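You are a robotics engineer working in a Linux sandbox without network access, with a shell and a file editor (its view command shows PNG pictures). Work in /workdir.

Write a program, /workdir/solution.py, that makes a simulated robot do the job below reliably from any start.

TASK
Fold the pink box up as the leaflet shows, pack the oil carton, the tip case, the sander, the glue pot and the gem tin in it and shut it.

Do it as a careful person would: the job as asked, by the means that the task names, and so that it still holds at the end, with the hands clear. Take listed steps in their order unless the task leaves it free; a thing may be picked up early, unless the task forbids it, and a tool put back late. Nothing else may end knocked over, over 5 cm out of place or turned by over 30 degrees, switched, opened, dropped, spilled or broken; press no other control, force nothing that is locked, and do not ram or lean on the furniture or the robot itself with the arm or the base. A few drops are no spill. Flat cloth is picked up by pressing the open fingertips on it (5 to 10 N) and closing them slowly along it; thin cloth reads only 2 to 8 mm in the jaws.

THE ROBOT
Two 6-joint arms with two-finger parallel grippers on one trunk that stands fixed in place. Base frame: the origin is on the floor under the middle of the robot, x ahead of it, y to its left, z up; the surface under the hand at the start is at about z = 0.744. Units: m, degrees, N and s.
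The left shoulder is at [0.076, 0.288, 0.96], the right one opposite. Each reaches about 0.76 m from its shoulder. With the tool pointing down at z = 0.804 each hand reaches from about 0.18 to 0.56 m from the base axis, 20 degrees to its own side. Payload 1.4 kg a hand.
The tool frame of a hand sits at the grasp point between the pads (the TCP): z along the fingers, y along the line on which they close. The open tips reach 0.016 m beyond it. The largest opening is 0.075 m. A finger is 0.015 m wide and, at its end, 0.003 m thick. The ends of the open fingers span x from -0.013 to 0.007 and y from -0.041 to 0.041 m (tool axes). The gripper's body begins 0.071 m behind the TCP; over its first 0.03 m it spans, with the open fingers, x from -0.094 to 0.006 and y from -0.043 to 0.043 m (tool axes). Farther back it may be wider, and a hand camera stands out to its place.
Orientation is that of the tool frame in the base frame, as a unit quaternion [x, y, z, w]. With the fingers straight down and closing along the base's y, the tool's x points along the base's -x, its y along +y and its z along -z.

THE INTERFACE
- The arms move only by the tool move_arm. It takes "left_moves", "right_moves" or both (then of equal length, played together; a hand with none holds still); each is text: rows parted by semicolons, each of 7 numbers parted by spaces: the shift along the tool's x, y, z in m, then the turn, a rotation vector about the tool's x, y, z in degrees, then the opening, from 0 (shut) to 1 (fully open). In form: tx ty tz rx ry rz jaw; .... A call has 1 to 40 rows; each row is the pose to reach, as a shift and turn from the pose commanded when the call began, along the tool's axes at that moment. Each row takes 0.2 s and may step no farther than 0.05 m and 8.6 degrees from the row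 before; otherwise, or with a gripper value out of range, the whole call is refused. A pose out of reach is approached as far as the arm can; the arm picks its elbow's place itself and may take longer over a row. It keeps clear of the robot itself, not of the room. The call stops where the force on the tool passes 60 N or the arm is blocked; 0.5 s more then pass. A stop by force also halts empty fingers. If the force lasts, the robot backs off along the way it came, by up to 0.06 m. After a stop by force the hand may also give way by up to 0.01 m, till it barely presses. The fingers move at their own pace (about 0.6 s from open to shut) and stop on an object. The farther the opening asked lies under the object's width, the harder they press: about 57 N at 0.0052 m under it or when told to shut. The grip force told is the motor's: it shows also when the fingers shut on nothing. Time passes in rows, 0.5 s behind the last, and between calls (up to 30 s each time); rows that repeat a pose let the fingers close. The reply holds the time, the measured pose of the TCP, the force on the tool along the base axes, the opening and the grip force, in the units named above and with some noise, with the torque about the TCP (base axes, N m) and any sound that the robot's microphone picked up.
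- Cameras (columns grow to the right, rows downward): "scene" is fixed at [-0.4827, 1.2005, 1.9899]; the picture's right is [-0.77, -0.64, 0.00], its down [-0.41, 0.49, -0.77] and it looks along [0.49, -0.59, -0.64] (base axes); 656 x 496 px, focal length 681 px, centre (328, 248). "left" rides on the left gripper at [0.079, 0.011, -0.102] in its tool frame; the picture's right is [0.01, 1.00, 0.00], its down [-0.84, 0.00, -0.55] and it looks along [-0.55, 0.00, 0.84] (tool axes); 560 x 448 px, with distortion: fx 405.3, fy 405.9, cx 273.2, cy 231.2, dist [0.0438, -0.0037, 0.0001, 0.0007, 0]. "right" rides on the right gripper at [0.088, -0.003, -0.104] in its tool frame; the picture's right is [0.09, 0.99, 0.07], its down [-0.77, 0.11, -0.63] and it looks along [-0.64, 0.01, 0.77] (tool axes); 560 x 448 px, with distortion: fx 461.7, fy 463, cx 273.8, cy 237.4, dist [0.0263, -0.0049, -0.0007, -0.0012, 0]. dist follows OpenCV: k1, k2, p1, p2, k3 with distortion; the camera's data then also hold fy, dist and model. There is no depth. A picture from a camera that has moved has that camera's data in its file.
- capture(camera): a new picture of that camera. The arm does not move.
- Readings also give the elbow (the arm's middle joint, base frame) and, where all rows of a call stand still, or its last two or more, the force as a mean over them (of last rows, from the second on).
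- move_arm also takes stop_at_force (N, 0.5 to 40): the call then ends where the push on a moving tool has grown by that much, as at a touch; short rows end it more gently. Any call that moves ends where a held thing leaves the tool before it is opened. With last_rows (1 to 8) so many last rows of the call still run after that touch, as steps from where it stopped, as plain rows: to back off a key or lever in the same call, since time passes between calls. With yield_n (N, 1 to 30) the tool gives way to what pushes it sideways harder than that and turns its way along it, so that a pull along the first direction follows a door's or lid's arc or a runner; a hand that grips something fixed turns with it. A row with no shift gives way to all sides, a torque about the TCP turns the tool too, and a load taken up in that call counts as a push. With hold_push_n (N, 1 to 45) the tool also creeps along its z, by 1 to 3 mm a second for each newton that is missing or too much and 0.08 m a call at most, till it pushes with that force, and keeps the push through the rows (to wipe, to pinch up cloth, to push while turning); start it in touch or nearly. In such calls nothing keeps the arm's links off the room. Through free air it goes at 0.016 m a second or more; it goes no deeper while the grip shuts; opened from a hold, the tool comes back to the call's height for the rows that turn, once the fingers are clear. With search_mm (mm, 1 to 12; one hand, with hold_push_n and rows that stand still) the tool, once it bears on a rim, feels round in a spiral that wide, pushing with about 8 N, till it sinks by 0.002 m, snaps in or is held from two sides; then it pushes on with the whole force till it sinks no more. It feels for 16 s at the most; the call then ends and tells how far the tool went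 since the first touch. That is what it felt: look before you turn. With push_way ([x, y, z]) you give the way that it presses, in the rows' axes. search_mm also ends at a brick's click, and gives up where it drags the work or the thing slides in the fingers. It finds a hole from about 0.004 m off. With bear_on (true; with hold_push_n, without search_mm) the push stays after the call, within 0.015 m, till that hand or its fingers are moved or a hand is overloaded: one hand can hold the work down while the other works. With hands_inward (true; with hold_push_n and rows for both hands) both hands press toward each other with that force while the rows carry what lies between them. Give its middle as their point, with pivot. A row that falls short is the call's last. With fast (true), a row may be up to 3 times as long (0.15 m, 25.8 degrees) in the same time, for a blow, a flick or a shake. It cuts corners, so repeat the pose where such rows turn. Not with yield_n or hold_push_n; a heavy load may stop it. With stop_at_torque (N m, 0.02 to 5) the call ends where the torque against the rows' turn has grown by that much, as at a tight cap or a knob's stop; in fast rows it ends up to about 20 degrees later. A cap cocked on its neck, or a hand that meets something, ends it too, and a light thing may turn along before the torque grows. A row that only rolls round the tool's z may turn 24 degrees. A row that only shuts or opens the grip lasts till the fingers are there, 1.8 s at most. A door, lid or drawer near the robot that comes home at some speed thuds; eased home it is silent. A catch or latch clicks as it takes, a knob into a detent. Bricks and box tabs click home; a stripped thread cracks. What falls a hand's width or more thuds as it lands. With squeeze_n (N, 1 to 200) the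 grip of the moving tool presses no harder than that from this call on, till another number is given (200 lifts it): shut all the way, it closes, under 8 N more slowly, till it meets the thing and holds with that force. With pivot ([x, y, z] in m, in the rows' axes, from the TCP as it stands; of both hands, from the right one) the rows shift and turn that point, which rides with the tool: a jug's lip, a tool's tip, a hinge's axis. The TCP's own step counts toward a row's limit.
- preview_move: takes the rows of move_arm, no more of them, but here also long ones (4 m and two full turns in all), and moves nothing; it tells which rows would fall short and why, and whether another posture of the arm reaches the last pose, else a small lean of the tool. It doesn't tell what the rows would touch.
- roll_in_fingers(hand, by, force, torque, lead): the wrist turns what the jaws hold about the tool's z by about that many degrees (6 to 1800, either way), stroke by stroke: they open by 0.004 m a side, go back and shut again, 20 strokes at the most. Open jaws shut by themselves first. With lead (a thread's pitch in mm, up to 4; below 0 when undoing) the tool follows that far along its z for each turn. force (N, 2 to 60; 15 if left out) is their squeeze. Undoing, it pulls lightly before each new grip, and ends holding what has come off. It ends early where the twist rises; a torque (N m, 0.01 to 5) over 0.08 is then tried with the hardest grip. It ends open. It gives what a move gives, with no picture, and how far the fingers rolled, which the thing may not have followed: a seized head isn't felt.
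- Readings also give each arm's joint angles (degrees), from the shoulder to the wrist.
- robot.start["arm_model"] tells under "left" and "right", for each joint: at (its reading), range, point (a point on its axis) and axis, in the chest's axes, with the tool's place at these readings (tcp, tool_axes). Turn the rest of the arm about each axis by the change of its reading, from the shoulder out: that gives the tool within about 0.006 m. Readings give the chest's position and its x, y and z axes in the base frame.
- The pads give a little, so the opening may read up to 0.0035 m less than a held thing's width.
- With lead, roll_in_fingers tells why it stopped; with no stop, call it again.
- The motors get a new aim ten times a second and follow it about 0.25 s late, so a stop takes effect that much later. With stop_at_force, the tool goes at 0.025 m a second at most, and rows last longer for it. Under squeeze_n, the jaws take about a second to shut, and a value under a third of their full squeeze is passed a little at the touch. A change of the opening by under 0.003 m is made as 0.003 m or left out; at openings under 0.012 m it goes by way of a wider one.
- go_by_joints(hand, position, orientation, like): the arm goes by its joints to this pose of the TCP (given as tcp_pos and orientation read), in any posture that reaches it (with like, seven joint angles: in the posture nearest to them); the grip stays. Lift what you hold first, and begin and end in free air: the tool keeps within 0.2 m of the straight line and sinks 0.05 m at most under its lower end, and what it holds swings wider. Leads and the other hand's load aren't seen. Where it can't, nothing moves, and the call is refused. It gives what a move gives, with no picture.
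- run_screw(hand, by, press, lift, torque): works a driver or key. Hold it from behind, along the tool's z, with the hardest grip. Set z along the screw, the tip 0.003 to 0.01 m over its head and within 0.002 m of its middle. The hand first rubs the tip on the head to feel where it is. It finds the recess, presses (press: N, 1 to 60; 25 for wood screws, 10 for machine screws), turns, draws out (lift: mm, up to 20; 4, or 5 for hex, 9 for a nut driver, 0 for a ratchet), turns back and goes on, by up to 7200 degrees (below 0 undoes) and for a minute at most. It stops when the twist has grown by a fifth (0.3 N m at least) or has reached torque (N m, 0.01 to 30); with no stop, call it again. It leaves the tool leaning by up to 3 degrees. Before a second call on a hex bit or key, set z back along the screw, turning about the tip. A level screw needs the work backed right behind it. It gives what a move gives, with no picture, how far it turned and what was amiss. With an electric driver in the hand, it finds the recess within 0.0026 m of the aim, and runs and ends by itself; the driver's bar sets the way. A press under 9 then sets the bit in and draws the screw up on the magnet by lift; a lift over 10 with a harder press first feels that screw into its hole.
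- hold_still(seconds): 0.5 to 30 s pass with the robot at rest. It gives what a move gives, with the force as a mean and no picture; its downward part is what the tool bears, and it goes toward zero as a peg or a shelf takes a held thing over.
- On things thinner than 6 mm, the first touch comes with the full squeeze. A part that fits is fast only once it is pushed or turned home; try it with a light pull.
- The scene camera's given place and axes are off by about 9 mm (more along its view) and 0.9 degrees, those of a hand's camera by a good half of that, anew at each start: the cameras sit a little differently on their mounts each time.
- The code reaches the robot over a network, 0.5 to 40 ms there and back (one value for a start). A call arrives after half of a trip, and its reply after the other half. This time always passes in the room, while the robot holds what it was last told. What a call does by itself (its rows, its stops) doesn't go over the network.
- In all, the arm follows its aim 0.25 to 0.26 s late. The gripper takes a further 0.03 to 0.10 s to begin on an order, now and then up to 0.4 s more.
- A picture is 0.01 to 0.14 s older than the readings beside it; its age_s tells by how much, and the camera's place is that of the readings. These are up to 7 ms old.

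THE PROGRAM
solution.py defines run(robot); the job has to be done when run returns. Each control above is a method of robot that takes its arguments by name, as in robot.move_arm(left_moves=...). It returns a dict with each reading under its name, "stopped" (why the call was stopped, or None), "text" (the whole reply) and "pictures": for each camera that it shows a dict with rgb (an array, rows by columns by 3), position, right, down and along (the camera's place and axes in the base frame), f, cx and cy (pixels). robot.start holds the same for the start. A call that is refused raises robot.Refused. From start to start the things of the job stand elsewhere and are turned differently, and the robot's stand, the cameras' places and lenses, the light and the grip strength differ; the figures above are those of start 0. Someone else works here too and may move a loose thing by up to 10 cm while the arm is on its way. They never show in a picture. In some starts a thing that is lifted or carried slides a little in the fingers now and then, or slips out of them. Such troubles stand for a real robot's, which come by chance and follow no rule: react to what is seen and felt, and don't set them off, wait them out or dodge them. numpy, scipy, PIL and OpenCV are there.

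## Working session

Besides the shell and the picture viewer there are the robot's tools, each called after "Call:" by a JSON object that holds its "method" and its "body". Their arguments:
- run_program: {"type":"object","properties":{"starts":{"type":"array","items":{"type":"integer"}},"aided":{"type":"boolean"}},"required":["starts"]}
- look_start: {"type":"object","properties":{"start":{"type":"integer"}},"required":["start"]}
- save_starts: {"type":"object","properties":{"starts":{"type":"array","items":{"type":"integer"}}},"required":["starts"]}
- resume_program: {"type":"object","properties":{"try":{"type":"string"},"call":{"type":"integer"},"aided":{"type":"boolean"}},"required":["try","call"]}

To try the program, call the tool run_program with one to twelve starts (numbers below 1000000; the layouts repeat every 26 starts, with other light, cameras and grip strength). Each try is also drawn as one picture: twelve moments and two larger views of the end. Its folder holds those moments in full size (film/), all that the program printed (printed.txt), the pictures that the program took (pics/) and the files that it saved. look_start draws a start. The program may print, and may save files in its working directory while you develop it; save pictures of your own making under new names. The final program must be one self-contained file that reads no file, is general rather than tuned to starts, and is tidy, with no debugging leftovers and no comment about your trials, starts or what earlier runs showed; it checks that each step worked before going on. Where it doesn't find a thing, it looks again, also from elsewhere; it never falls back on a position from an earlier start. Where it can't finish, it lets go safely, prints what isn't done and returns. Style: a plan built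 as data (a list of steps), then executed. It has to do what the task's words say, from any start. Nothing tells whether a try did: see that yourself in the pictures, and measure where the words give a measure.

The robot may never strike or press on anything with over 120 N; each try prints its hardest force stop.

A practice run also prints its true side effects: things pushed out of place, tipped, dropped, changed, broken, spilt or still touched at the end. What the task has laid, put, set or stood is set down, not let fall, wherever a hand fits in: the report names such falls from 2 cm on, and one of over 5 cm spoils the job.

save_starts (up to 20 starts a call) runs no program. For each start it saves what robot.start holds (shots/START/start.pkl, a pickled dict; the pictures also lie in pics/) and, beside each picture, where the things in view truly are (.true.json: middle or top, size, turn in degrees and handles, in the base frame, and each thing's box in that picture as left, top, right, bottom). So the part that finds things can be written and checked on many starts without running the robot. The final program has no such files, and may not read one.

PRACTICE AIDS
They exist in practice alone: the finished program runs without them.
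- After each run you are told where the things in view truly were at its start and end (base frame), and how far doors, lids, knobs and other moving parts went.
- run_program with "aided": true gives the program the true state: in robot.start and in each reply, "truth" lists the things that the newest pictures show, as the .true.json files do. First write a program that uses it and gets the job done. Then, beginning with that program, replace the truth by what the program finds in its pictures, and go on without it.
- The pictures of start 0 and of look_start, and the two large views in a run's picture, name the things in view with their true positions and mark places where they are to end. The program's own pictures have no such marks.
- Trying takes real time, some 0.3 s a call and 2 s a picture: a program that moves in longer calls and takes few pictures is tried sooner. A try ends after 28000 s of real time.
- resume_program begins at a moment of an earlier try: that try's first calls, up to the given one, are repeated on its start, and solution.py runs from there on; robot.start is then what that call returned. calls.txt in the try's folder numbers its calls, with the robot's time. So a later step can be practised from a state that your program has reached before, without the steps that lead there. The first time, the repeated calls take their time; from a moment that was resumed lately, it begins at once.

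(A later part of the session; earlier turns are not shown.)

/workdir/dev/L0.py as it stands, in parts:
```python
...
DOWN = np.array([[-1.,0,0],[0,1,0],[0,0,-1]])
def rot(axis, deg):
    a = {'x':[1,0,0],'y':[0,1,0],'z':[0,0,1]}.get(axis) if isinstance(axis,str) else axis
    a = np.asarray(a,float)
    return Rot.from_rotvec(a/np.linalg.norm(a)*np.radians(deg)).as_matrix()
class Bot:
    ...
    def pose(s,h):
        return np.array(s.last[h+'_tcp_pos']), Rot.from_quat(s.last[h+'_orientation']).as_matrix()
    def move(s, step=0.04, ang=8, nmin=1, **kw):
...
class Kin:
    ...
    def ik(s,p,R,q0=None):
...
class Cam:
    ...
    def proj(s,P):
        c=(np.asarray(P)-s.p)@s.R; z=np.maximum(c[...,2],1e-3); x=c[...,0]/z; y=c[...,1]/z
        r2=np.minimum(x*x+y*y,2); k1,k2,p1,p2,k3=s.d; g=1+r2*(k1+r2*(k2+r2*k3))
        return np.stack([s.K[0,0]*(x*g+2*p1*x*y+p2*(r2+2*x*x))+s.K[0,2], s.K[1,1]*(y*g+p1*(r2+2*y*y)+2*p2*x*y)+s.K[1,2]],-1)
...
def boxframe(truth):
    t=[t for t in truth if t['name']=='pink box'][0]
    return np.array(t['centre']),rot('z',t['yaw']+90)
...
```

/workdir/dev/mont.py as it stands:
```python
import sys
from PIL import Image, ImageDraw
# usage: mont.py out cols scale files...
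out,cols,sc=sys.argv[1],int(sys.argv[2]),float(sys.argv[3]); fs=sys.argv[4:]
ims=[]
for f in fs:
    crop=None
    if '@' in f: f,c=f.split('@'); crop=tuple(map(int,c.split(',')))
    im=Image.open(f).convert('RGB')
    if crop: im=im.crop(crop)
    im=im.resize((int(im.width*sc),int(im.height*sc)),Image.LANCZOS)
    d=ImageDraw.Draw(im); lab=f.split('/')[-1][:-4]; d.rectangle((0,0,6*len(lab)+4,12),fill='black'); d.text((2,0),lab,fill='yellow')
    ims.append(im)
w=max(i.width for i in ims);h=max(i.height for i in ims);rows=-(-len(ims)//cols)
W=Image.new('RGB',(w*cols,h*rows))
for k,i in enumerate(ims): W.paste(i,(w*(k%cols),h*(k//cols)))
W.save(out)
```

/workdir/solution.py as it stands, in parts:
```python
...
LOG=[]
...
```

View /workdir/tmp/a.png

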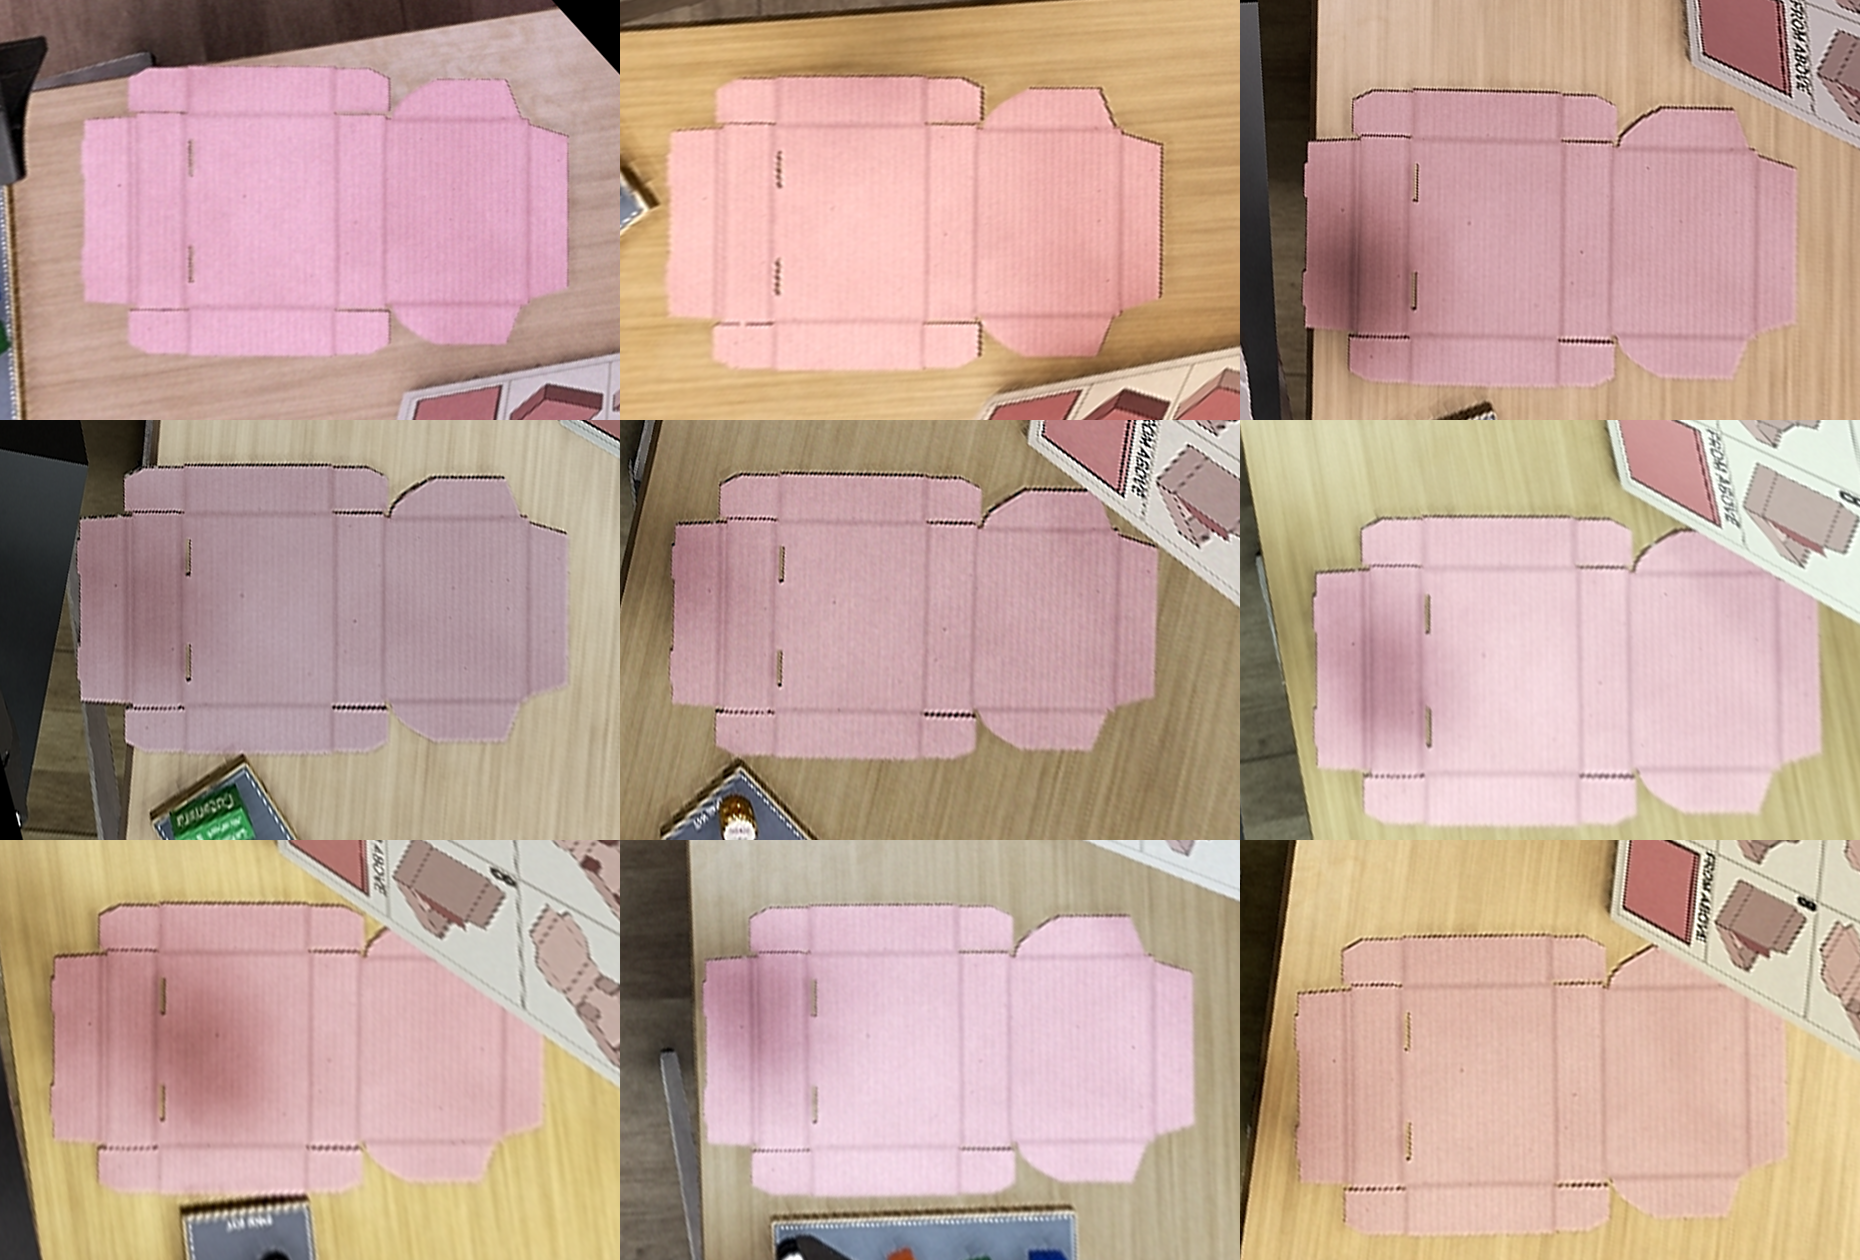

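```bash
cd /workdir
cat > dev/x0.py <<'E'
TIP=np.array([-0.003,0,0.016])
def ori(az,tilt,roll=0):
    return rot('z',az)@rot('y',-tilt)@rot('z',roll)@DOWN
SH={'pink box left side':'LS','pink box right side':'RS','pink box left front ear':'LFE','pink box right front ear':'RFE','pink box left back ear':'LBE','pink box right back ear':'RBE','pink box front wall':'FW','pink box wall top':'WT','pink box inner wall':'IW','pink box back wall':'BW','pink box lid':'LID','pink box left lid wing':'LW','pink box right lid wing':'RW','pink box lid flap':'FL'}
class X(Bot):
    def __init__(s,robot):
        Bot.__init__(s,robot); s.K={h:Kin(robot.start,h) for h in ('left','right')}; s.frame(); s.LOG=[]
    def frame(s):
        s.o,s.B=boxframe(s.last['truth']); s.o=s.o-[0,0,0.0015]
    def P(s,uvw,az,tilt,roll=0,j=0):
        R=s.B@ori(az,tilt,roll); return (s.o+s.B@np.array(uvw)/1000-R@TIP,R,j)
    def tip(s,h):
        p,R=s.pose(h); return (p+R@TIP-s.o)@s.B*1000
    def chk(s,h,P):
        q,e=s.K[h].ik(P[0],P[1],np.array(s.last[h+'_joint angles'])[Kin.IDX])
        if e>1e-3: print('UNREACH',h,P[0],np.round(q),round(e,4))
    def go(s,**kw):
        for h in ('left','right'):
            if h in kw: s.chk(h,kw[h])
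        return s.move(**kw)
    def rep(s,tag,hands=('left','right')):
        T={t['name']:t for t in s.last['truth']}; out=tag
        for h in hands: out+=' %s%s F%s'%(h[0],np.round(s.tip(h)).astype(int),np.round(np.array(s.last[h+'_contact_force'])@s.B).astype(int))
        if 'pink box' in T:
            o,B=boxframe(s.last['truth']); out+=' box%s y%d t%d'%(np.round((o-s.o)@s.B*1000).astype(int),T['pink box']['yaw']+90,T['pink box']['tilt'])
        out+=' | '+' '.join('%s=%d'%(v,T[k]['now']) for k,v in SH.items() if k in T and abs(T[k]['now'])>0.6)
        ex=[l for l in s.last['text'].split('\n') if not any(l.startswith(k) for k in s.last if k not in('t','sound','heard')) and not l.startswith('t:') and 'joints allow' not in l]
        print(out,*ex)
    def snap(s,*hs):
        for h in hs:
            r=s.r.capture(camera=h); s.LOG.append(dict(h=h,pic=r['pictures'][h],truth=r.get('truth'),read={k:v for k,v in s.last.items() if k not in('pictures','truth')}))
    def save(s): pickle.dump(s.LOG,open('log.pkl','wb'))
E
cat > dev/e3.py <<'E'
def run(robot):
    b=X(robot); P=b.P
    b.go(left=P([0,170,100],-90,30,90),right=P([0,-20,100],45,10))
    b.go(left=P([0,165,20],-90,30,90),right=P([0,-20,20],45,10))
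    b.go(left=P([0,165,-6],-90,30,90),right=P([0,-20,-30],45,10),step=0.01); b.snap('scene','left','right'); b.rep('down')
    for v in [155,150,145,140,135,130]:
        b.go(left=P([0,v,-4],-90,30,90),nmin=2); b.rep('v%d'%v)
    b.snap('left')
    for v,w in [(130,2),(130,6),(130,10),(128,15),(125,20),(120,25),(110,30),(100,30)]:
        b.go(left=P([0,v,w],-90,30,90),nmin=2); b.rep('v%d w%d'%(v,w))
    b.snap('scene','left','right')
    for v,w in [(130,30),(90,30),(125,30),(80,28),(120,30),(70,22),(120,30),(62,14),(80,40),(120,40)]:
        b.go(left=P([0,v,w],-90,30,90),step=0.008); b.rep('v%d w%d'%(v,w))
    for t in (2,10,30):
        b.last=robot.hold_still(seconds=t); b.rep('wait')
    b.snap('scene','left','right')
E
cat dev/L0.py dev/x0.py dev/e3.py > solution.py
```

```text
(no output)
```

Call:
{"method": "run_program", "body": {"starts": [15], "aided": true}}

```text
start 15: the program ran to its end; ended at 78 s after 40 calls; force stops 0; side effects: starter box is still touched; picture: runs/006_start15/film.png
truly, at the start (base frame, m): pink box middle [0.407, 0.054, 0.741], turned -92.0 degrees; oil carton middle [0.534, -0.373, 0.757], turned 80.0 degrees; pink box inside top [0.409, 0.054, 0.742], turned -92.0 degrees; tip case middle [0.472, -0.321, 0.756], turned 96.0 degrees; sander middle [0.426, -0.288, 0.757], turned 80.0 degrees; glue pot middle [0.368, -0.253, 0.757], turned 171.0 degrees; gem tin middle [0.367, -0.18, 0.758], turned -13.0 degrees; pink box wall top middle [0.279, 0.059, 0.741], turned to -0.0 degrees (shut 90.0, open 0.0); pink box inner wall middle [0.252, 0.06, 0.741], turned to 0.0 degrees (shut 90.0, open 0.0); pink box front wall middle [0.307, 0.058, 0.741], turned to -0.0 degrees (shut 90.0, open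 0.0); pink box right front ear middle [0.301, -0.063, 0.741], turned to -0.0 degrees (shut 90.0, open 0.0); kit goods board middle [0.444, -0.285, 0.744], turned -131.0 degrees; pink box right side middle [0.403, -0.066, 0.741], turned to 0.0 degrees (shut 90.0, open 0.0); pink box left front ear middle [0.309, 0.178, 0.741], turned to -0.0 degrees (shut 90.0, open 0.0); pink box left side middle [0.412, 0.175, 0.741], turned to 0.0 degrees (shut 90.0, open 0.0); pink box back wall middle [0.508, 0.051, 0.741], turned to -0.0 degrees (shut 90.0, open 0.0)
truly, at the end (base frame, m): pink box middle [0.408, 0.054, 0.741], turned -92.0 degrees; pink box inside top [0.409, 0.054, 0.742], turned -92.0 degrees; glue pot middle [0.368, -0.253, 0.757], turned 171.0 degrees; pink box left side middle [0.412, 0.175, 0.741], turned to 0.0 degrees (shut 90.0, open 0.0); pink box right side middle [0.404, -0.066, 0.741], turned to 0.0 degrees (shut 90.0, open 0.0); pink box front wall middle [0.307, 0.058, 0.741], turned to 0.0 degrees (shut 90.0, open 0.0); pink box back wall middle [0.508, 0.051, 0.741], turned to 0.0 degrees (shut 90.0, open 0.0); pink box left front ear middle [0.309, 0.178, 0.741], turned to 0.0 degrees (shut 90.0, open 0.0); pink box left back ear middle [0.512, 0.171, 0.741], turned to 0.0 degrees (shut 90.0, open 0.0); pink box wall top middle [0.28, 0.059, 0.741], turned to -0.0 degrees (shut 90.0, open 0.0); pink box right back ear middle [0.504, -0.069, 0.741], turned to 0.0 degrees (shut 90.0, open 0.0); pink box right front ear middle [0.301, -0.063, 0.741], turned to 0.0 degrees (shut 90.0, open 0.0); pink box inner wall middle [0.253, 0.06, 0.741], turned to -0.0 degrees (shut 90.0, open 0.0); pink box lid middle [0.604, 0.048, 0.741], turned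 to -0.0 degrees (shut 90.0, open 0.0); pink box left lid wing middle [0.611, 0.158, 0.741], turned to -0.0 degrees (shut 90.0, open 0.0); pink box right lid wing middle [0.603, -0.062, 0.741], turned to 0.0 degrees (shut 90.0, open 0.0)
truly, parts that move: pink box wall top turns from 90 (shut) to 0 (open) degrees: -0 at the start, -0 to -0 on the way, -0 at the end; pink box inner wall turns from 90 (shut) to 0 (open) degrees: 0 at the start, 0 to 0 on the way, -0 at the end; pink box front wall turns from 90 (shut) to 0 (open) degrees: -0 at the start, -0 to -0 on the way, 0 at the end; pink box right front ear turns from 90 (shut) to 0 (open) degrees: -0 at the start, -0 to -0 on the way, 0 at the end; pink box right side turns from 90 (shut) to 0 (open) degrees: 0 at the start, 0 to 0 on the way, 0 at the end; pink box left front ear turns from 90 (shut) to 0 (open) degrees: -0 at the start, -0 to -0 on the way, 0 at the end; pink box left side turns from 90 (shut) to 0 (open) degrees: 0 at the start, 0 to 0 on the way, 0 at the end; pink box back wall turns from 90 (shut) to 0 (open) degrees: -0 at the start, -0 to -0 on the way, 0 at the end
down l[  2 168  -3] F[4 1 0] r[ -1 -19   3] F[-4 -4 12] box[0 0 1] y-2 t0 | 
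v155 l[  2 165  -2] F[0 3 1] r[ -1 -19   4] F[-3 -4 14] box[0 0 1] y-2 t0 | 
v150 l[  2 162  -2] F[2 5 2] r[ -1 -19   4] F[-4 -3 12] box[0 0 1] y-2 t0 | 
v145 l[  3 159  -2] F[-1  6  3] r[ -1 -19   4] F[-4 -4 12] box[0 0 1] y-2 t0 | 
v140 l[  3 158  -3] F[0 6 3] r[ -1 -19   4] F[-3 -3 12] box[0 0 1] y-2 t0 | 
v135 l[  4 143  -2] F[0 2 2] r[ -1 -19   4] F[-4 -4 11] box[0 0 1] y-2 t0 | 
v130 l[  3 142  -1] F[2 4 4] r[ -1 -19   4] F[-4 -4 12] box[0 0 1] y-2 t0 | 
v130 w2 l[  3 142  -1] F[ 1  4 -2] r[ -1 -19   4] F[-3 -4 12] box[0 0 1] y-2 t0 | 
v130 w6 l[  3 140   1] F[3 3 0] r[ -1 -19   4] F[-3 -4 13] box[0 0 1] y-2 t0 | 
v130 w10 l[  1 135   5] F[ 3  1 -1] r[ -1 -19   4] F[-4 -4 12] box[0 0 1] y-2 t0 | 
v128 w15 l[  1 133  10] F[ 1  1 -1] r[ -1 -19   4] F[-4 -3 13] box[0 0 1] y-2 t0 | 
v125 w20 l[  0 130  15] F[ 2  1 -1] r[ -1 -19   4] F[-3 -3 12] box[0 0 1] y-2 t0 | 
v120 w25 l[ -1 124  19] F[ 1  0 -1] r[ -1 -19   4] F[-4 -2 13] box[0 0 1] y-2 t0 | 
v110 w30 l[ -2 114  25] F[ 0  0 -1] r[ -1 -19   4] F[-3 -4 11] box[0 0 1] y-2 t0 | 
v100 w30 l[ -2 104  26] F[ 3  0 -2] r[ -1 -19   4] F[-4 -4 12] box[0 0 1] y-2 t0 | 
v130 w30 l[ -1 131  27] F[-1 -2  0] r[ -1 -19   4] F[-4 -4 11] box[0 0 1] y-2 t0 | 
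v90 w30 l[-2 92 27] F[ 3  0 -1] r[ -1 -19   4] F[-4 -3 11] box[0 0 1] y-2 t0 | 
v125 w30 l[ -2 126  27] F[-7  0  0] r[ -1 -19   4] F[-4 -4 12] box[0 0 1] y-2 t0 | 
v80 w28 l[-1 82 27] F[1 0 2] r[ -1 -19   4] F[-3 -3 13] box[0 0 1] y-2 t0 | 
v120 w30 l[  0 120  27] F[ 3  1 -1] r[  0 -19   4] F[-4 -4 12] box[0 0 1] y-2 t0 | 
v70 w22 l[-1 71 24] F[-1 -1  1] r[  0 -19   4] F[-4 -3 12] box[0 0 1] y-2 t0 | 
v120 w30 l[ -2 121  25] F[ 1 -1 -2] r[  0 -19   4] F[-4 -5 12] box[0 0 1] y-2 t0 | 
v62 w14 l[-1 63 16] F[0 1 2] r[  0 -19   4] F[-3 -4 12] box[0 0 1] y-2 t0 | 
v80 w40 l[-2 79 36] F[ 1  0 -2] r[  0 -19   4] F[-4 -4 12] box[0 0 1] y-2 t0 | 
v120 w40 l[ -1 120  37] F[ 2  0 -1] r[  0 -19   4] F[-4 -4 13] box[0 0 1] y-2 t0 | 
wait l[ -1 120  37] F[0 0 0] r[  0 -19   4] F[-3 -4 12] box[1 0 1] y-2 t0 | 
wait l[ -1 120  37] F[ 0 -1  0] r[  0 -19   4] F[-4 -3 12] box[1 0 1] y-2 t0 | 
wait l[ -1 120  37] F[ 0 -1 -1] r[  0 -19   4] F[-3 -3 12] box[1 0 1] y-2 t0 |
```

```bash
cd /workdir; R=$(ls -d runs/* | tail -1); cat $R/printed.txt;  python3 dev/mont.py tmp/a.png 4 0.7 $(ls $R/pics/*.png | grep -v 000_)
```

```text
down l[  2 168  -3] F[4 1 0] r[ -1 -19   3] F[-4 -4 12] box[0 0 1] y-2 t0 | 
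v155 l[  2 165  -2] F[0 3 1] r[ -1 -19   4] F[-3 -4 14] box[0 0 1] y-2 t0 | 
v150 l[  2 162  -2] F[2 5 2] r[ -1 -19   4] F[-4 -3 12] box[0 0 1] y-2 t0 | 
v145 l[  3 159  -2] F[-1  6  3] r[ -1 -19   4] F[-4 -4 12] box[0 0 1] y-2 t0 | 
v140 l[  3 158  -3] F[0 6 3] r[ -1 -19   4] F[-3 -3 12] box[0 0 1] y-2 t0 | 
v135 l[  4 143  -2] F[0 2 2] r[ -1 -19   4] F[-4 -4 11] box[0 0 1] y-2 t0 | 
v130 l[  3 142  -1] F[2 4 4] r[ -1 -19   4] F[-4 -4 12] box[0 0 1] y-2 t0 | 
v130 w2 l[  3 142  -1] F[ 1  4 -2] r[ -1 -19   4] F[-3 -4 12] box[0 0 1] y-2 t0 | 
v130 w6 l[  3 140   1] F[3 3 0] r[ -1 -19   4] F[-3 -4 13] box[0 0 1] y-2 t0 | 
v130 w10 l[  1 135   5] F[ 3  1 -1] r[ -1 -19   4] F[-4 -4 12] box[0 0 1] y-2 t0 | 
v128 w15 l[  1 133  10] F[ 1  1 -1] r[ -1 -19   4] F[-4 -3 13] box[0 0 1] y-2 t0 | 
v125 w20 l[  0 130  15] F[ 2  1 -1] r[ -1 -19   4] F[-3 -3 12] box[0 0 1] y-2 t0 | 
v120 w25 l[ -1 124  19] F[ 1  0 -1] r[ -1 -19   4] F[-4 -2 13] box[0 0 1] y-2 t0 | 
v110 w30 l[ -2 114  25] F[ 0  0 -1] r[ -1 -19   4] F[-3 -4 11] box[0 0 1] y-2 t0 | 
v100 w30 l[ -2 104  26] F[ 3  0 -2] r[ -1 -19   4] F[-4 -4 12] box[0 0 1] y-2 t0 | 
v130 w30 l[ -1 131  27] F[-1 -2  0] r[ -1 -19   4] F[-4 -4 11] box[0 0 1] y-2 t0 | 
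v90 w30 l[-2 92 27] F[ 3  0 -1] r[ -1 -19   4] F[-4 -3 11] box[0 0 1] y-2 t0 | 
v125 w30 l[ -2 126  27] F[-7  0  0] r[ -1 -19   4] F[-4 -4 12] box[0 0 1] y-2 t0 | 
v80 w28 l[-1 82 27] F[1 0 2] r[ -1 -19   4] F[-3 -3 13] box[0 0 1] y-2 t0 | 
v120 w30 l[  0 120  27] F[ 3  1 -1] r[  0 -19   4] F[-4 -4 12] box[0 0 1] y-2 t0 | 
v70 w22 l[-1 71 24] F[-1 -1  1] r[  0 -19   4] F[-4 -3 12] box[0 0 1] y-2 t0 | 
v120 w30 l[ -2 121  25] F[ 1 -1 -2] r[  0 -19   4] F[-4 -5 12] box[0 0 1] y-2 t0 | 
v62 w14 l[-1 63 16] F[0 1 2] r[  0 -19   4] F[-3 -4 12] box[0 0 1] y-2 t0 | 
v80 w40 l[-2 79 36] F[ 1  0 -2] r[  0 -19   4] F[-4 -4 12] box[0 0 1] y-2 t0 | 
v120 w40 l[ -1 120  37] F[ 2  0 -1] r[  0 -19   4] F[-4 -4 13] box[0 0 1] y-2 t0 | 
wait l[ -1 120  37] F[0 0 0] r[  0 -19   4] F[-3 -4 12] box[1 0 1] y-2 t0 | 
wait l[ -1 120  37] F[ 0 -1  0] r[  0 -19   4] F[-4 -3 12] box[1 0 1] y-2 t0 | 
wait l[ -1 120  37] F[ 0 -1 -1] r[  0 -19   4] F[-3 -3 12] box[1 0 1] y-2 t0 | 
```

View /workdir/tmp/a.png

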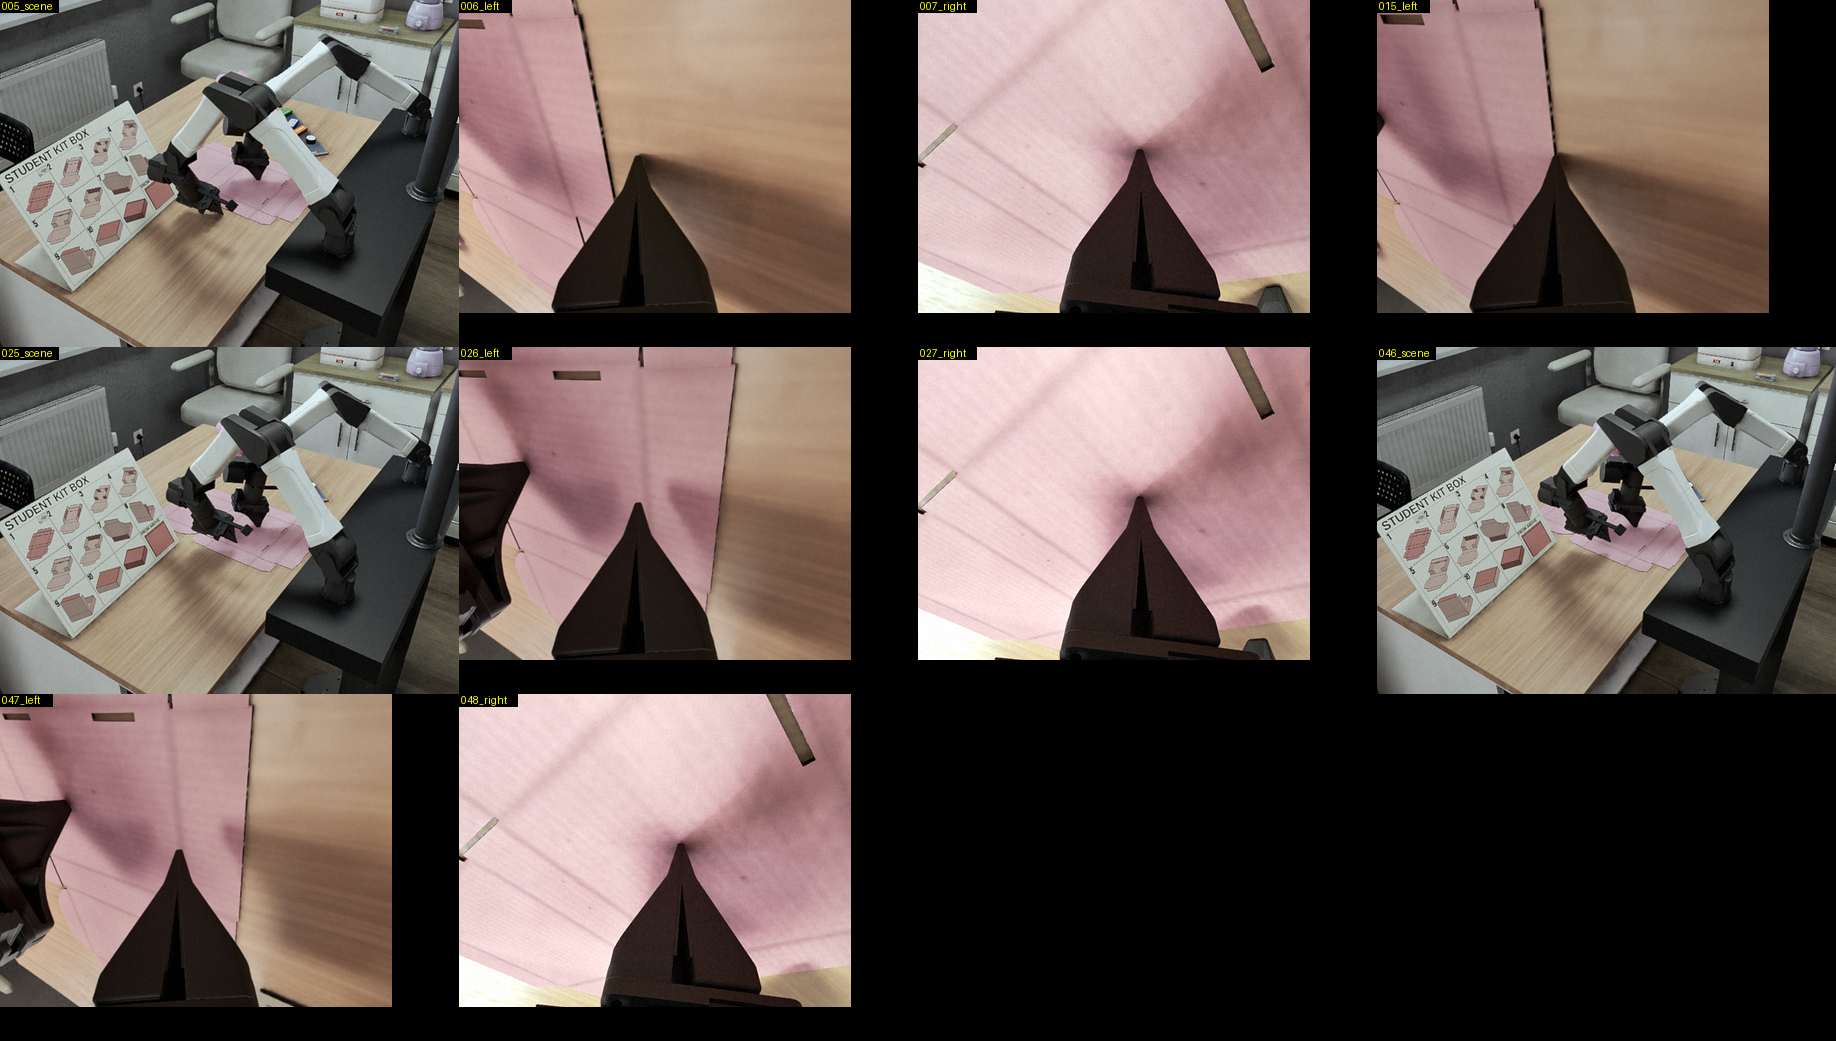

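```bash
cd /workdir; cat >> dev/x0.py <<'E'
import builtins
_f=open('log.txt','w')
def print(*a): builtins.print(*a,file=_f,flush=True)
def PF(b,uvw,az,tilt,roll,j,side):
    """pose with the inner tip corner of the finger on tool-y side `side` at uvw"""
    R=b.B@ori(az,tilt,roll); return (b.o+b.B@np.array(uvw)/1000-R@(TIP+[0,side*j*0.0375,0]),R,j)
def ang(b,k):
    T={SH.get(t['name']):t for t in b.last['truth']}
    return T[k]['now'] if k in T else None
E
cat > dev/e3.py <<'E'
def run(robot):
    b=X(robot); P=b.P
    b.go(right=P([0,-170,100],0,0,0),left=P([0,60,100],0,0))
    b.go(left=P([0,60,20],0,0))
    b.go(left=P([0,60,-45],0,0),step=0.01); b.snap('right'); b.rep('down')
    for tilt,roll,j in [(15,-90,1),(5,-90,1),(30,-90,1),(45,-90,1),(15,-90,0),(0,-90,0),(10,0,0),(25,0,0),(25,0,0.6),(45,-90,0)]:
      for push in (12,25):
        side=-1 if roll==-90 else 0
        Q=lambda v,w:PF(b,[0,-v,w],90,tilt,roll,j,side)
        def tip():
            p,R=b.pose('right'); return np.round((p+R@(TIP+[0,side*j*0.0375,0])-b.o)@b.B*1000)[1:].astype(int)
        e=145+(0 if j==1 else 3 if roll else 7)
        b.go(right=Q(e+8,25)); b.go(right=Q(e+8,-8),step=0.01); out=[tip()]
        b.go(right=Q(e-push,-6),step=0.005); out+=[tip(),ang(b,'RS')]
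        for w in (4,10,16):
            b.go(right=Q(e-push,w),step=0.003); out+=[tip(),ang(b,'RS')]
        b.go(right=Q(e+20,16),step=0.01); out+=['rest',ang(b,'RS')]
        print(tilt,roll,j,push,*out)
        if ang(b,'RS')>1:
            b.go(right=Q(e+20,50)); b.go(right=Q(e-15,50)); b.go(right=Q(e-15,-8)); b.go(right=Q(e-15,50)); b.rep('flat')
        b.frame()
E
cat dev/L0.py dev/x0.py dev/e3.py > solution.py
cat > dev/show.sh <<'E'
cd /workdir; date; R=$(ls -d runs/* | tail -1); echo $R; cat $R/log.txt;  python3 dev/mont.py tmp/a.png ${1:-4} ${2:-0.7} $(ls $R/pics/*.png | grep -v 000_)
E
```

```text
(no output)
```

Call:
{"method": "run_program", "body": {"starts": [15], "aided": true}}

```text
start 15: the program ran to its end; ended at 190 s after 148 calls; force stops 0; side effects: starter box is still touched; picture: runs/007_start15/film.png
truly, at the start (base frame, m): pink box middle [0.407, 0.054, 0.741], turned -92.0 degrees; oil carton middle [0.534, -0.373, 0.757], turned 80.0 degrees; pink box inside top [0.409, 0.054, 0.742], turned -92.0 degrees; tip case middle [0.472, -0.321, 0.756], turned 96.0 degrees; sander middle [0.426, -0.288, 0.757], turned 80.0 degrees; glue pot middle [0.368, -0.253, 0.757], turned 171.0 degrees; gem tin middle [0.367, -0.18, 0.758], turned -13.0 degrees; pink box wall top middle [0.279, 0.059, 0.741], turned to -0.0 degrees (shut 90.0, open 0.0); pink box inner wall middle [0.252, 0.06, 0.741], turned to 0.0 degrees (shut 90.0, open 0.0); pink box front wall middle [0.307, 0.058, 0.741], turned to -0.0 degrees (shut 90.0, open 0.0); pink box right front ear middle [0.301, -0.063, 0.741], turned to -0.0 degrees (shut 90.0, open 0.0); kit goods board middle [0.444, -0.285, 0.744], turned -131.0 degrees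; pink box right side middle [0.403, -0.066, 0.741], turned to 0.0 degrees (shut 90.0, open 0.0); pink box left front ear middle [0.309, 0.178, 0.741], turned to -0.0 degrees (shut 90.0, open 0.0); pink box left side middle [0.412, 0.175, 0.741], turned to 0.0 degrees (shut 90.0, open 0.0); pink box back wall middle [0.508, 0.051, 0.741], turned to -0.0 degrees (shut 90.0, open 0.0)
truly, at the end (base frame, m): pink box middle [0.408, 0.055, 0.741], turned -93.0 degrees; oil carton middle [0.534, -0.373, 0.757], turned 80.0 degrees; pink box inside top [0.409, 0.055, 0.742], turned -93.0 degrees; tip case middle [0.472, -0.321, 0.756], turned 96.0 degrees; sander middle [0.426, -0.288, 0.757], turned 80.0 degrees; glue pot middle [0.368, -0.253, 0.757], turned 171.0 degrees; gem tin middle [0.367, -0.18, 0.758], turned -13.0 degrees; pink box right side middle [0.402, -0.066, 0.741], turned to 0.1 degrees (shut 90.0, open 0.0); pink box left side middle [0.413, 0.176, 0.741], turned to 0.0 degrees (shut 90.0, open 0.0); pink box right front ear middle [0.3, -0.061, 0.741], turned to 1.3 degrees (shut 90.0, open 0.0); pink box left front ear middle [0.311, 0.18, 0.741], turned to 0.0 degrees (shut 90.0, open 0.0); pink box left back ear middle [0.513, 0.171, 0.741], turned to 0.0 degrees (shut 90.0, open 0.0); pink box front wall middle [0.307, 0.06, 0.741], turned to 0.0 degrees (shut 90.0, open 0.0); pink box right back ear middle [0.502, -0.07, 0.741], turned to 1.3 degrees (shut 90.0, open 0.0); pink box back wall middle [0.508, 0.05, 0.741], turned to 0.0 degrees (shut 90.0, open 0.0); pink box wall top middle [0.28, 0.061, 0.741], turned to -0.0 degrees (shut 90.0, open 0.0)
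truly, parts that move: pink box wall top turns from 90 (shut) to 0 (open) degrees: -0 at the start, -0 to -0 on the way, -0 at the end; pink box inner wall turns from 90 (shut) to 0 (open) degrees: 0 at the start, 0 to 0 on the way, 0 at the end; pink box front wall turns from 90 (shut) to 0 (open) degrees: -0 at the start, -0 to -0 on the way, 0 at the end; pink box right front ear turns from 90 (shut) to 0 (open) degrees: -0 at the start, -0 to 1.3 on the way, 1.3 at the end; pink box right side turns from 90 (shut) to 0 (open) degrees: 0 at the start, 0 to 3.1 on the way, 0.1 at the end; pink box left front ear turns from 90 (shut) to 0 (open) degrees: -0 at the start, -0 to -0 on the way, 0 at the end; pink box left side turns from 90 (shut) to 0 (open) degrees: 0 at the start, 0 to 0 on the way, 0 at the end; pink box back wall turns from 90 (shut) to 0 (open) degrees: -0 at the start, -0 to -0 on the way, 0 at the end
```

```bash
bash /workdir/dev/show.sh
```

```text
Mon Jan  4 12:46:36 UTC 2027
runs/007_start15
down l[ 1 59  0] F[-6  3 20] r[   1 -169  102] F[-2 -1 -1] box[0 0 1] y-2 t0 | 
15 -90 1 12 [-153    1] [-152    1] 0.0 [-141    4] 0.0 [-139    6] -0.0 [-137   11] -0.0 rest -0.0
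15 -90 1 25 [-153    1] [-150    1] -0.0 [-140    2] 0.0 [-140    3] 0.3 [-140    5] 3.1 rest 0.9
5 -90 1 12 [-152    0] [-144    1] 0.9 [-141    3] 0.9 [-141    4] 0.9 [-139   11] 0.9 rest 0.9
5 -90 1 25 [-155    0] [-140    3] 0.5 [-128    5] 0.5 [-126    7] 0.5 [-125   12] 0.5 rest 0.5
30 -90 1 12 [-152    3] [-149    3] 0.5 [-142    5] 0.5 [-142    5] 0.5 [-139   10] 0.3 rest 0.3
30 -90 1 25 [-154    3] [-151    3] 0.3 [-140    6] -0.0 [-140    6] -0.0 [-132   10] -0.0 rest -0.0
45 -90 1 12 [-152    5] [-150    5] -0.0 [-150    6] -0.0 [-142    6] 0.0 [-141    9] 0.0 rest 0.0
45 -90 1 25 [-153    5] [-150    5] 0.0 [-150    6] 0.0 [-140    7] -0.0 [-140    7] -0.0 rest -0.0
15 -90 0 12 [-156    2] [-154    1] -0.0 [-143    4] -0.0 [-143    4] -0.0 [-141   10] -0.0 rest -0.0
15 -90 0 25 [-156    2] [-154    1] -0.0 [-142    3] -0.0 [-142    4] -0.0 [-131   11] -0.0 rest -0.0
0 -90 0 12 [-156    0] [-154    0] -0.0 [-144    2] -0.0 [-143    4] 0.1 [-140   11] 0.1 rest 0.1
0 -90 0 25 [-159    0] [-146    0] 0.1 [-143    1] 0.4 [-143    2] 0.7 [-131   11] 1.1 rest 1.1
flat l[ 1 57  0] F[-4  4 21] r[   1 -136   46] F[ 2  1 -3] box[1 0 1] y-2 t0 | RFE=1 RBE=1
10 0 0 12 [-160   -1] [-156   -1] -0.0 [-147    1] 0.0 [-144    7] 0.0 [-144   12] 0.0 rest 0.0
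10 0 0 25 [-160   -1] [-150   -1] 0.0 [-146    0] 0.1 [-140    5] 0.5 [-132   12] 0.5 rest 0.5
25 0 0 12 [-159    3] [-157    3] 0.5 [-150    5] 0.5 [-148    6] 0.5 [-143   12] 0.5 rest 0.5
25 0 0 25 [-160    4] [-157    2] 0.4 [-135    7] 0.4 [-132    8] 0.4 [-131   12] 0.4 rest 0.4
25 0 0.6 12 [-160    4] [-159    3] 0.4 [-159    4] 0.4 [-149    6] 0.4 [-145   11] 0.4 rest 0.4
25 0 0.6 25 [-160    4] [-158    2] 0.4 [-158    3] 0.4 [-136    7] 0.4 [-133   10] 0.4 rest 0.4
45 -90 0 12 [-154    6] [-152    6] 0.4 [-144    6] 0.3 [-144    6] 0.3 [-142   10] 0.2 rest 0.2
45 -90 0 25 [-156    5] [-152    6] 0.2 [-142    6] 0.2 [-142    7] 0.2 [-142    6] 0.2 rest 0.1
```

```bash
cd /workdir; cat > dev/fit0.py <<'E'
from scipy.optimize import least_squares
from scipy.ndimage import map_coordinates
HALF=[(-179,0),(-179,37),(-182,39),(-182,68),(-179,70),(-179,93),(-131,93),(-131,98.5),(-131,134),(-116,143),(-76,143),(-73,145),(73,145),(76,143),(113,143),(127.5,134),(127.5,98.5),(128,94),(135,107),(150,119),(170,128),(256,128),(268,92),(268,84),(306,74),(306,0)]
SLOT=[(-73.5,36),(-68.5,36),(-68.5,71),(-73.5,71),(-73.5,36)]
def edge_pts(half=None,slot=None,step=4):
    P=[];N=[];I=[];k=0
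    for line in (half or HALF,slot or SLOT):
        for a,b in zip(line[:-1],line[1:]):
            a=np.array(a,float);b=np.array(b,float);L=np.linalg.norm(b-a);k+=1
            if L<4.5: continue
            n=max(1,int(L/step)); t=(np.arange(n)+.5)/n; d=(b-a)/L
            for sg in (1,-1):
                P+=list((a+np.outer(t,b-a))*[1,sg]); N+=[np.array([-d[1],d[0]*sg])]*n; I+=[(k-1,x) for x in t]
    P=np.array(P);N=np.array(N)
    return np.c_[P,np.full(len(P),1.5)]/1000,np.c_[N,np.zeros(len(N))],np.array(I)
def pink(rgb):
    f=rgb.astype(np.float32); return cv2.GaussianBlur((f[...,0]+f[...,2])/2-f[...,1],(0,0),0.8)
def fingers(rgb):
    m=(cv2.GaussianBlur(rgb,(0,0),1).max(2)<95).astype(np.uint8)
    return cv2.dilate(cv2.morphologyEx(m,cv2.MORPH_OPEN,np.ones((11,11))),np.ones((13,13)))
def fit(cam,o,B,E=None):
    P,N,I=E or edge_pts(); P=P@B.T+o; N=N@B.T; F=pink(cam.rgb); M=fingers(cam.rgb); H,W=F.shape
    p0,R0=cam.p.copy(),cam.R.copy(); x=np.zeros(6)
    def setx(x): cam.p=p0+x[:3]; cam.R=Rot.from_rotvec(x[3:]).as_matrix()@R0
    for rad in (40,30,20,12,8,5,4,4):
        a=cam.proj(P); t=cam.proj(P+np.cross([0,0,1],N)*1e-3)-a; n=np.c_[t[:,1],-t[:,0]]; n/=np.linalg.norm(n,axis=1)[:,None]+1e-9
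        n*=np.sign(np.sum(n*(cam.proj(P+N*1e-3)-a),1))[:,None]
        ok=(a[:,0]>4)&(a[:,0]<W-5)&(a[:,1]>4)&(a[:,1]<H-5)&(((P-cam.p)@cam.R)[:,2]>0.02)
        s=np.arange(-rad,rad+.1,.5); S=a[:,None]+n[:,None]*s[None,:,None]
        f=map_coordinates(F,[S[...,1],S[...,0]],order=1,mode='nearest'); m=map_coordinates(M,[S[...,1],S[...,0]],order=0,cval=1)
        g=np.zeros_like(f); g[:,3:-3]=f[:,:-6]-f[:,6:]; g[m>0]=0
        k=np.argmax(g*np.exp(-.5*(s/rad)**2),1); ok&=g[np.arange(len(k)),k]>9
        tgt=(a+n*s[k][:,None])[ok]
        def res(x):
            setx(x); return np.r_[np.sum((cam.proj(P[ok])-tgt)*n[ok],1),x[:3]/0.02,x[3:]/0.1]
        r=least_squares(res,x,loss='cauchy',f_scale=rad/5,x_scale=[.01]*3+[.03]*3); x=r.x; e=res(x)[:-6]
    on=cam.on(tgt,P[0,2])
    return x,e,I[ok],np.sum((on-P[ok])*N[ok],1)*1000,(on-o)@B*1000
def draw(cam,o,B):
    im=cam.rgb.copy()
    for a in cam.proj(edge_pts()[0]@B.T+o):
        if np.abs(a).max()<2000: cv2.circle(im,tuple(np.round(a).astype(int)),1,(0,0,255),-1)
    return im
E
cat dev/lib0.py dev/kin.py dev/cam0.py dev/fit0.py > dev/L0.py
cat > tmp/t.py <<'E'
import sys; sys.path.insert(0,'dev')
from L0 import *
L=pickle.load(open('runs/005_start15/log.pkl','rb')); ims=[];A=[];Q=[]
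for l in L:
    cam=Cam(l['pic']); o,B=boxframe(l['truth']); p0,R0=cam.p.copy(),cam.R.copy()
    x,e,I,d,q=fit(cam,o,B); ims.append(cv2.resize(draw(cam,o,B),(392,314),interpolation=cv2.INTER_AREA))
    if l['h']!='scene':
        tcp=np.array(l['read'][l['h']+'_tcp_pos']); t2=cam.p+cam.R@R0.T@(tcp-p0)
        print(l['h'],len(e),'%.2f'%np.median(np.abs(e)),'dtcp',np.round((t2-tcp)*1000,1),'drot',np.round(np.degrees(x[3:]),1),l['read'][l['h']+'_joint angles'])
        if np.median(np.abs(e))<0.8: A.append(np.c_[I,d]); Q.append(q)
ims+= [ims[0]*0]*(20-len(ims))
Image.fromarray(np.vstack([np.hstack(ims[i:i+5]) for i in range(0,20,5)])).save('tmp/a.png')
A=np.vstack(A); segs=list(zip(HALF[:-1],HALF[1:]))+list(zip(SLOT[:-1],SLOT[1:]))
for k in np.unique(A[:,0]):
    a=A[A[:,0]==k]; print(segs[int(k)],len(a),np.round([np.median(a[a[:,1]<=.5,2]),np.median(a[a[:,1]>=.5,2])],1))
im=np.full((640,2000,3),255,np.uint8)
for u in range(-180,311,10): cv2.line(im,((u+188)*4,0),((u+188)*4,640),(200,200,255) if u%50 else (100,100,255))
for v in range(0,151,10): cv2.line(im,(0,620-v*4),(2000,620-v*4),(200,200,255) if v%50 else (100,100,255))
for q in np.vstack(Q): cv2.circle(im,(int((q[0]+188)*4),int(620-abs(q[1])*4)),1,(0,0,0),-1)
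Image.fromarray(im).save('tmp/b.png')
E
python3 tmp/t.py
```

```text
left 230 0.09 dtcp [5.6 4.1 0.6] drot [0.3 1.1 1.7] [38.0, 28.5, 0.0, 70.9, 80.0, 90.1, 37.7]
left 171 0.40 dtcp [ 2.2  0.5 -1.4] drot [0.2 1.7 1. ] [36.2, 24.4, 0.0, 77.5, 58.7, 92.1, 6.0]
left 124 0.51 dtcp [  0.3 -12.3  -7.8] drot [1.6 0.5 3. ] [28.5, 39.2, 0.0, 67.6, 43.2, 91.9, 3.0]
left 168 0.03 dtcp [ 5.4  1.2 -0.3] drot [0.2 1.  1.8] [47.8, 35.0, 0.0, 84.0, 70.5, 90.0, 2.6]
left 132 0.46 dtcp [-0.   3.4 -4.4] drot [-1.2  2.5  1.3] [42.0, 30.8, 0.0, 93.0, 46.9, 89.7, -47.6]
left 176 0.03 dtcp [ 3.   5.5 -0.2] drot [0.1 1.5 1.1] [33.3, 32.7, 0.0, 90.3, 48.1, 88.1, 33.1]
left 156 0.07 dtcp [-2.8  3.5 -3.2] drot [0.2 2.6 1.8] [45.8, 17.1, 0.0, 104.8, 48.4, 90.2, -98.9]
left 172 0.46 dtcp [2.6 2.4 1.6] drot [-0.9  1.6  0.9] [24.3, 29.7, 0.0, 103.4, 37.6, 86.7, -20.5]
left 106 0.50 dtcp [ 3.4  5.4 -0.4] drot [-0.8  2.1  1. ] [37.8, 38.1, 0.0, 94.6, 37.1, 88.6, -7.0]
left 53 0.42 dtcp [2.4 7.  4. ] drot [0.3 2.  1.2] [37.8, 43.3, 0.0, 96.5, 30.1, 88.7, -6.9]
right 175 0.50 dtcp [-4.9  9.6 -9.2] drot [-2.7 -3.8 -0.2] [46.7, 45.1, 0.0, 43.3, 72.2, 95.6, 16.1]
right 107 0.32 dtcp [-10.1  23.1 -10.3] drot [-5.6 -4.3 -2.2] [38.7, 66.5, 0.0, 17.2, 66.8, 96.4, 12.0]
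right 126 0.48 dtcp [ 1.  -3.8  0.8] drot [-1.  -2.2  1.5] [51.5, 49.4, 0.0, 62.2, 58.8, 91.0, -38.2]
right 195 0.50 dtcp [-2.3  2.7  1.2] drot [-2.7 -2.1  2.1] [44.3, 48.1, 0.0, 64.2, 58.1, 90.0, 44.0]
right 149 0.05 dtcp [ 2.1 -0.7  4.7] drot [-2.2 -2.4  1.8] [55.7, 35.7, 0.0, 77.6, 57.4, 91.7, -89.0]
right 162 0.49 dtcp [-1.5  0.   4.4] drot [-2.3 -1.9  2.4] [37.2, 40.2, 0.0, 85.3, 44.2, 88.8, -7.9]
right 96 0.42 dtcp [ 0.5 -2.2  2.8] drot [-1.9 -2.3  2.1] [47.8, 54.2, 0.0, 65.2, 50.3, 90.2, 2.7]
right 97 0.50 dtcp [-0.6 -4.5  7.5] drot [-3.1 -2.   1.9] [47.9, 58.2, 0.0, 67.9, 43.6, 90.4, 2.9]
((-179, 0), (-179, 37)) 36 [-0.  0.]
((-182, 39), (-182, 68)) 49 [ 0. -0.]
((-179, 70), (-179, 93)) 36 [ 0. -0.]
((-179, 93), (-131, 93)) 97 [-0.5  0.5]
((-131, 98.5), (-131, 134)) 16 [2.5 2.5]
((-131, 134), (-116, 143)) 16 [ 0.2 -0.2]
((-116, 143), (-76, 143)) 69 [0.  0.1]
((-73, 145), (73, 145)) 597 [ 0. -0.]
((76, 143), (113, 143)) 145 [-0.  -0.5]
((113, 143), (127.5, 134)) 59 [-2.  -1.2]
((127.5, 134), (127.5, 98.5)) 106 [0.3 0.5]
((127.5, 98.5), (128, 94)) 7 [-2.8 -2.8]
((128, 94), (135, 107)) 26 [-0.5 -0.6]
((135, 107), (150, 119)) 67 [-0.1 -0. ]
((150, 119), (170, 128)) 79 [0.4 0.8]
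((170, 128), (256, 128)) 255 [1.7 1. ]
((256, 128), (268, 92)) 61 [-6.  -5.6]
((268, 92), (268, 84)) 31 [-1.9 -0.9]
((268, 84), (306, 74)) 146 [0.9 0.5]
((306, 74), (306, 0)) 264 [-0.1 -0. ]
((-73.5, 36), (-68.5, 36)) 28 [-0.8 -0.8]
((-68.5, 36), (-68.5, 71)) 198 [0.2 0.2]
((-68.5, 71), (-73.5, 71)) 19 [-0.4 -0.4]
((-73.5, 71), (-73.5, 36)) 188 [0.2 0.2]
```

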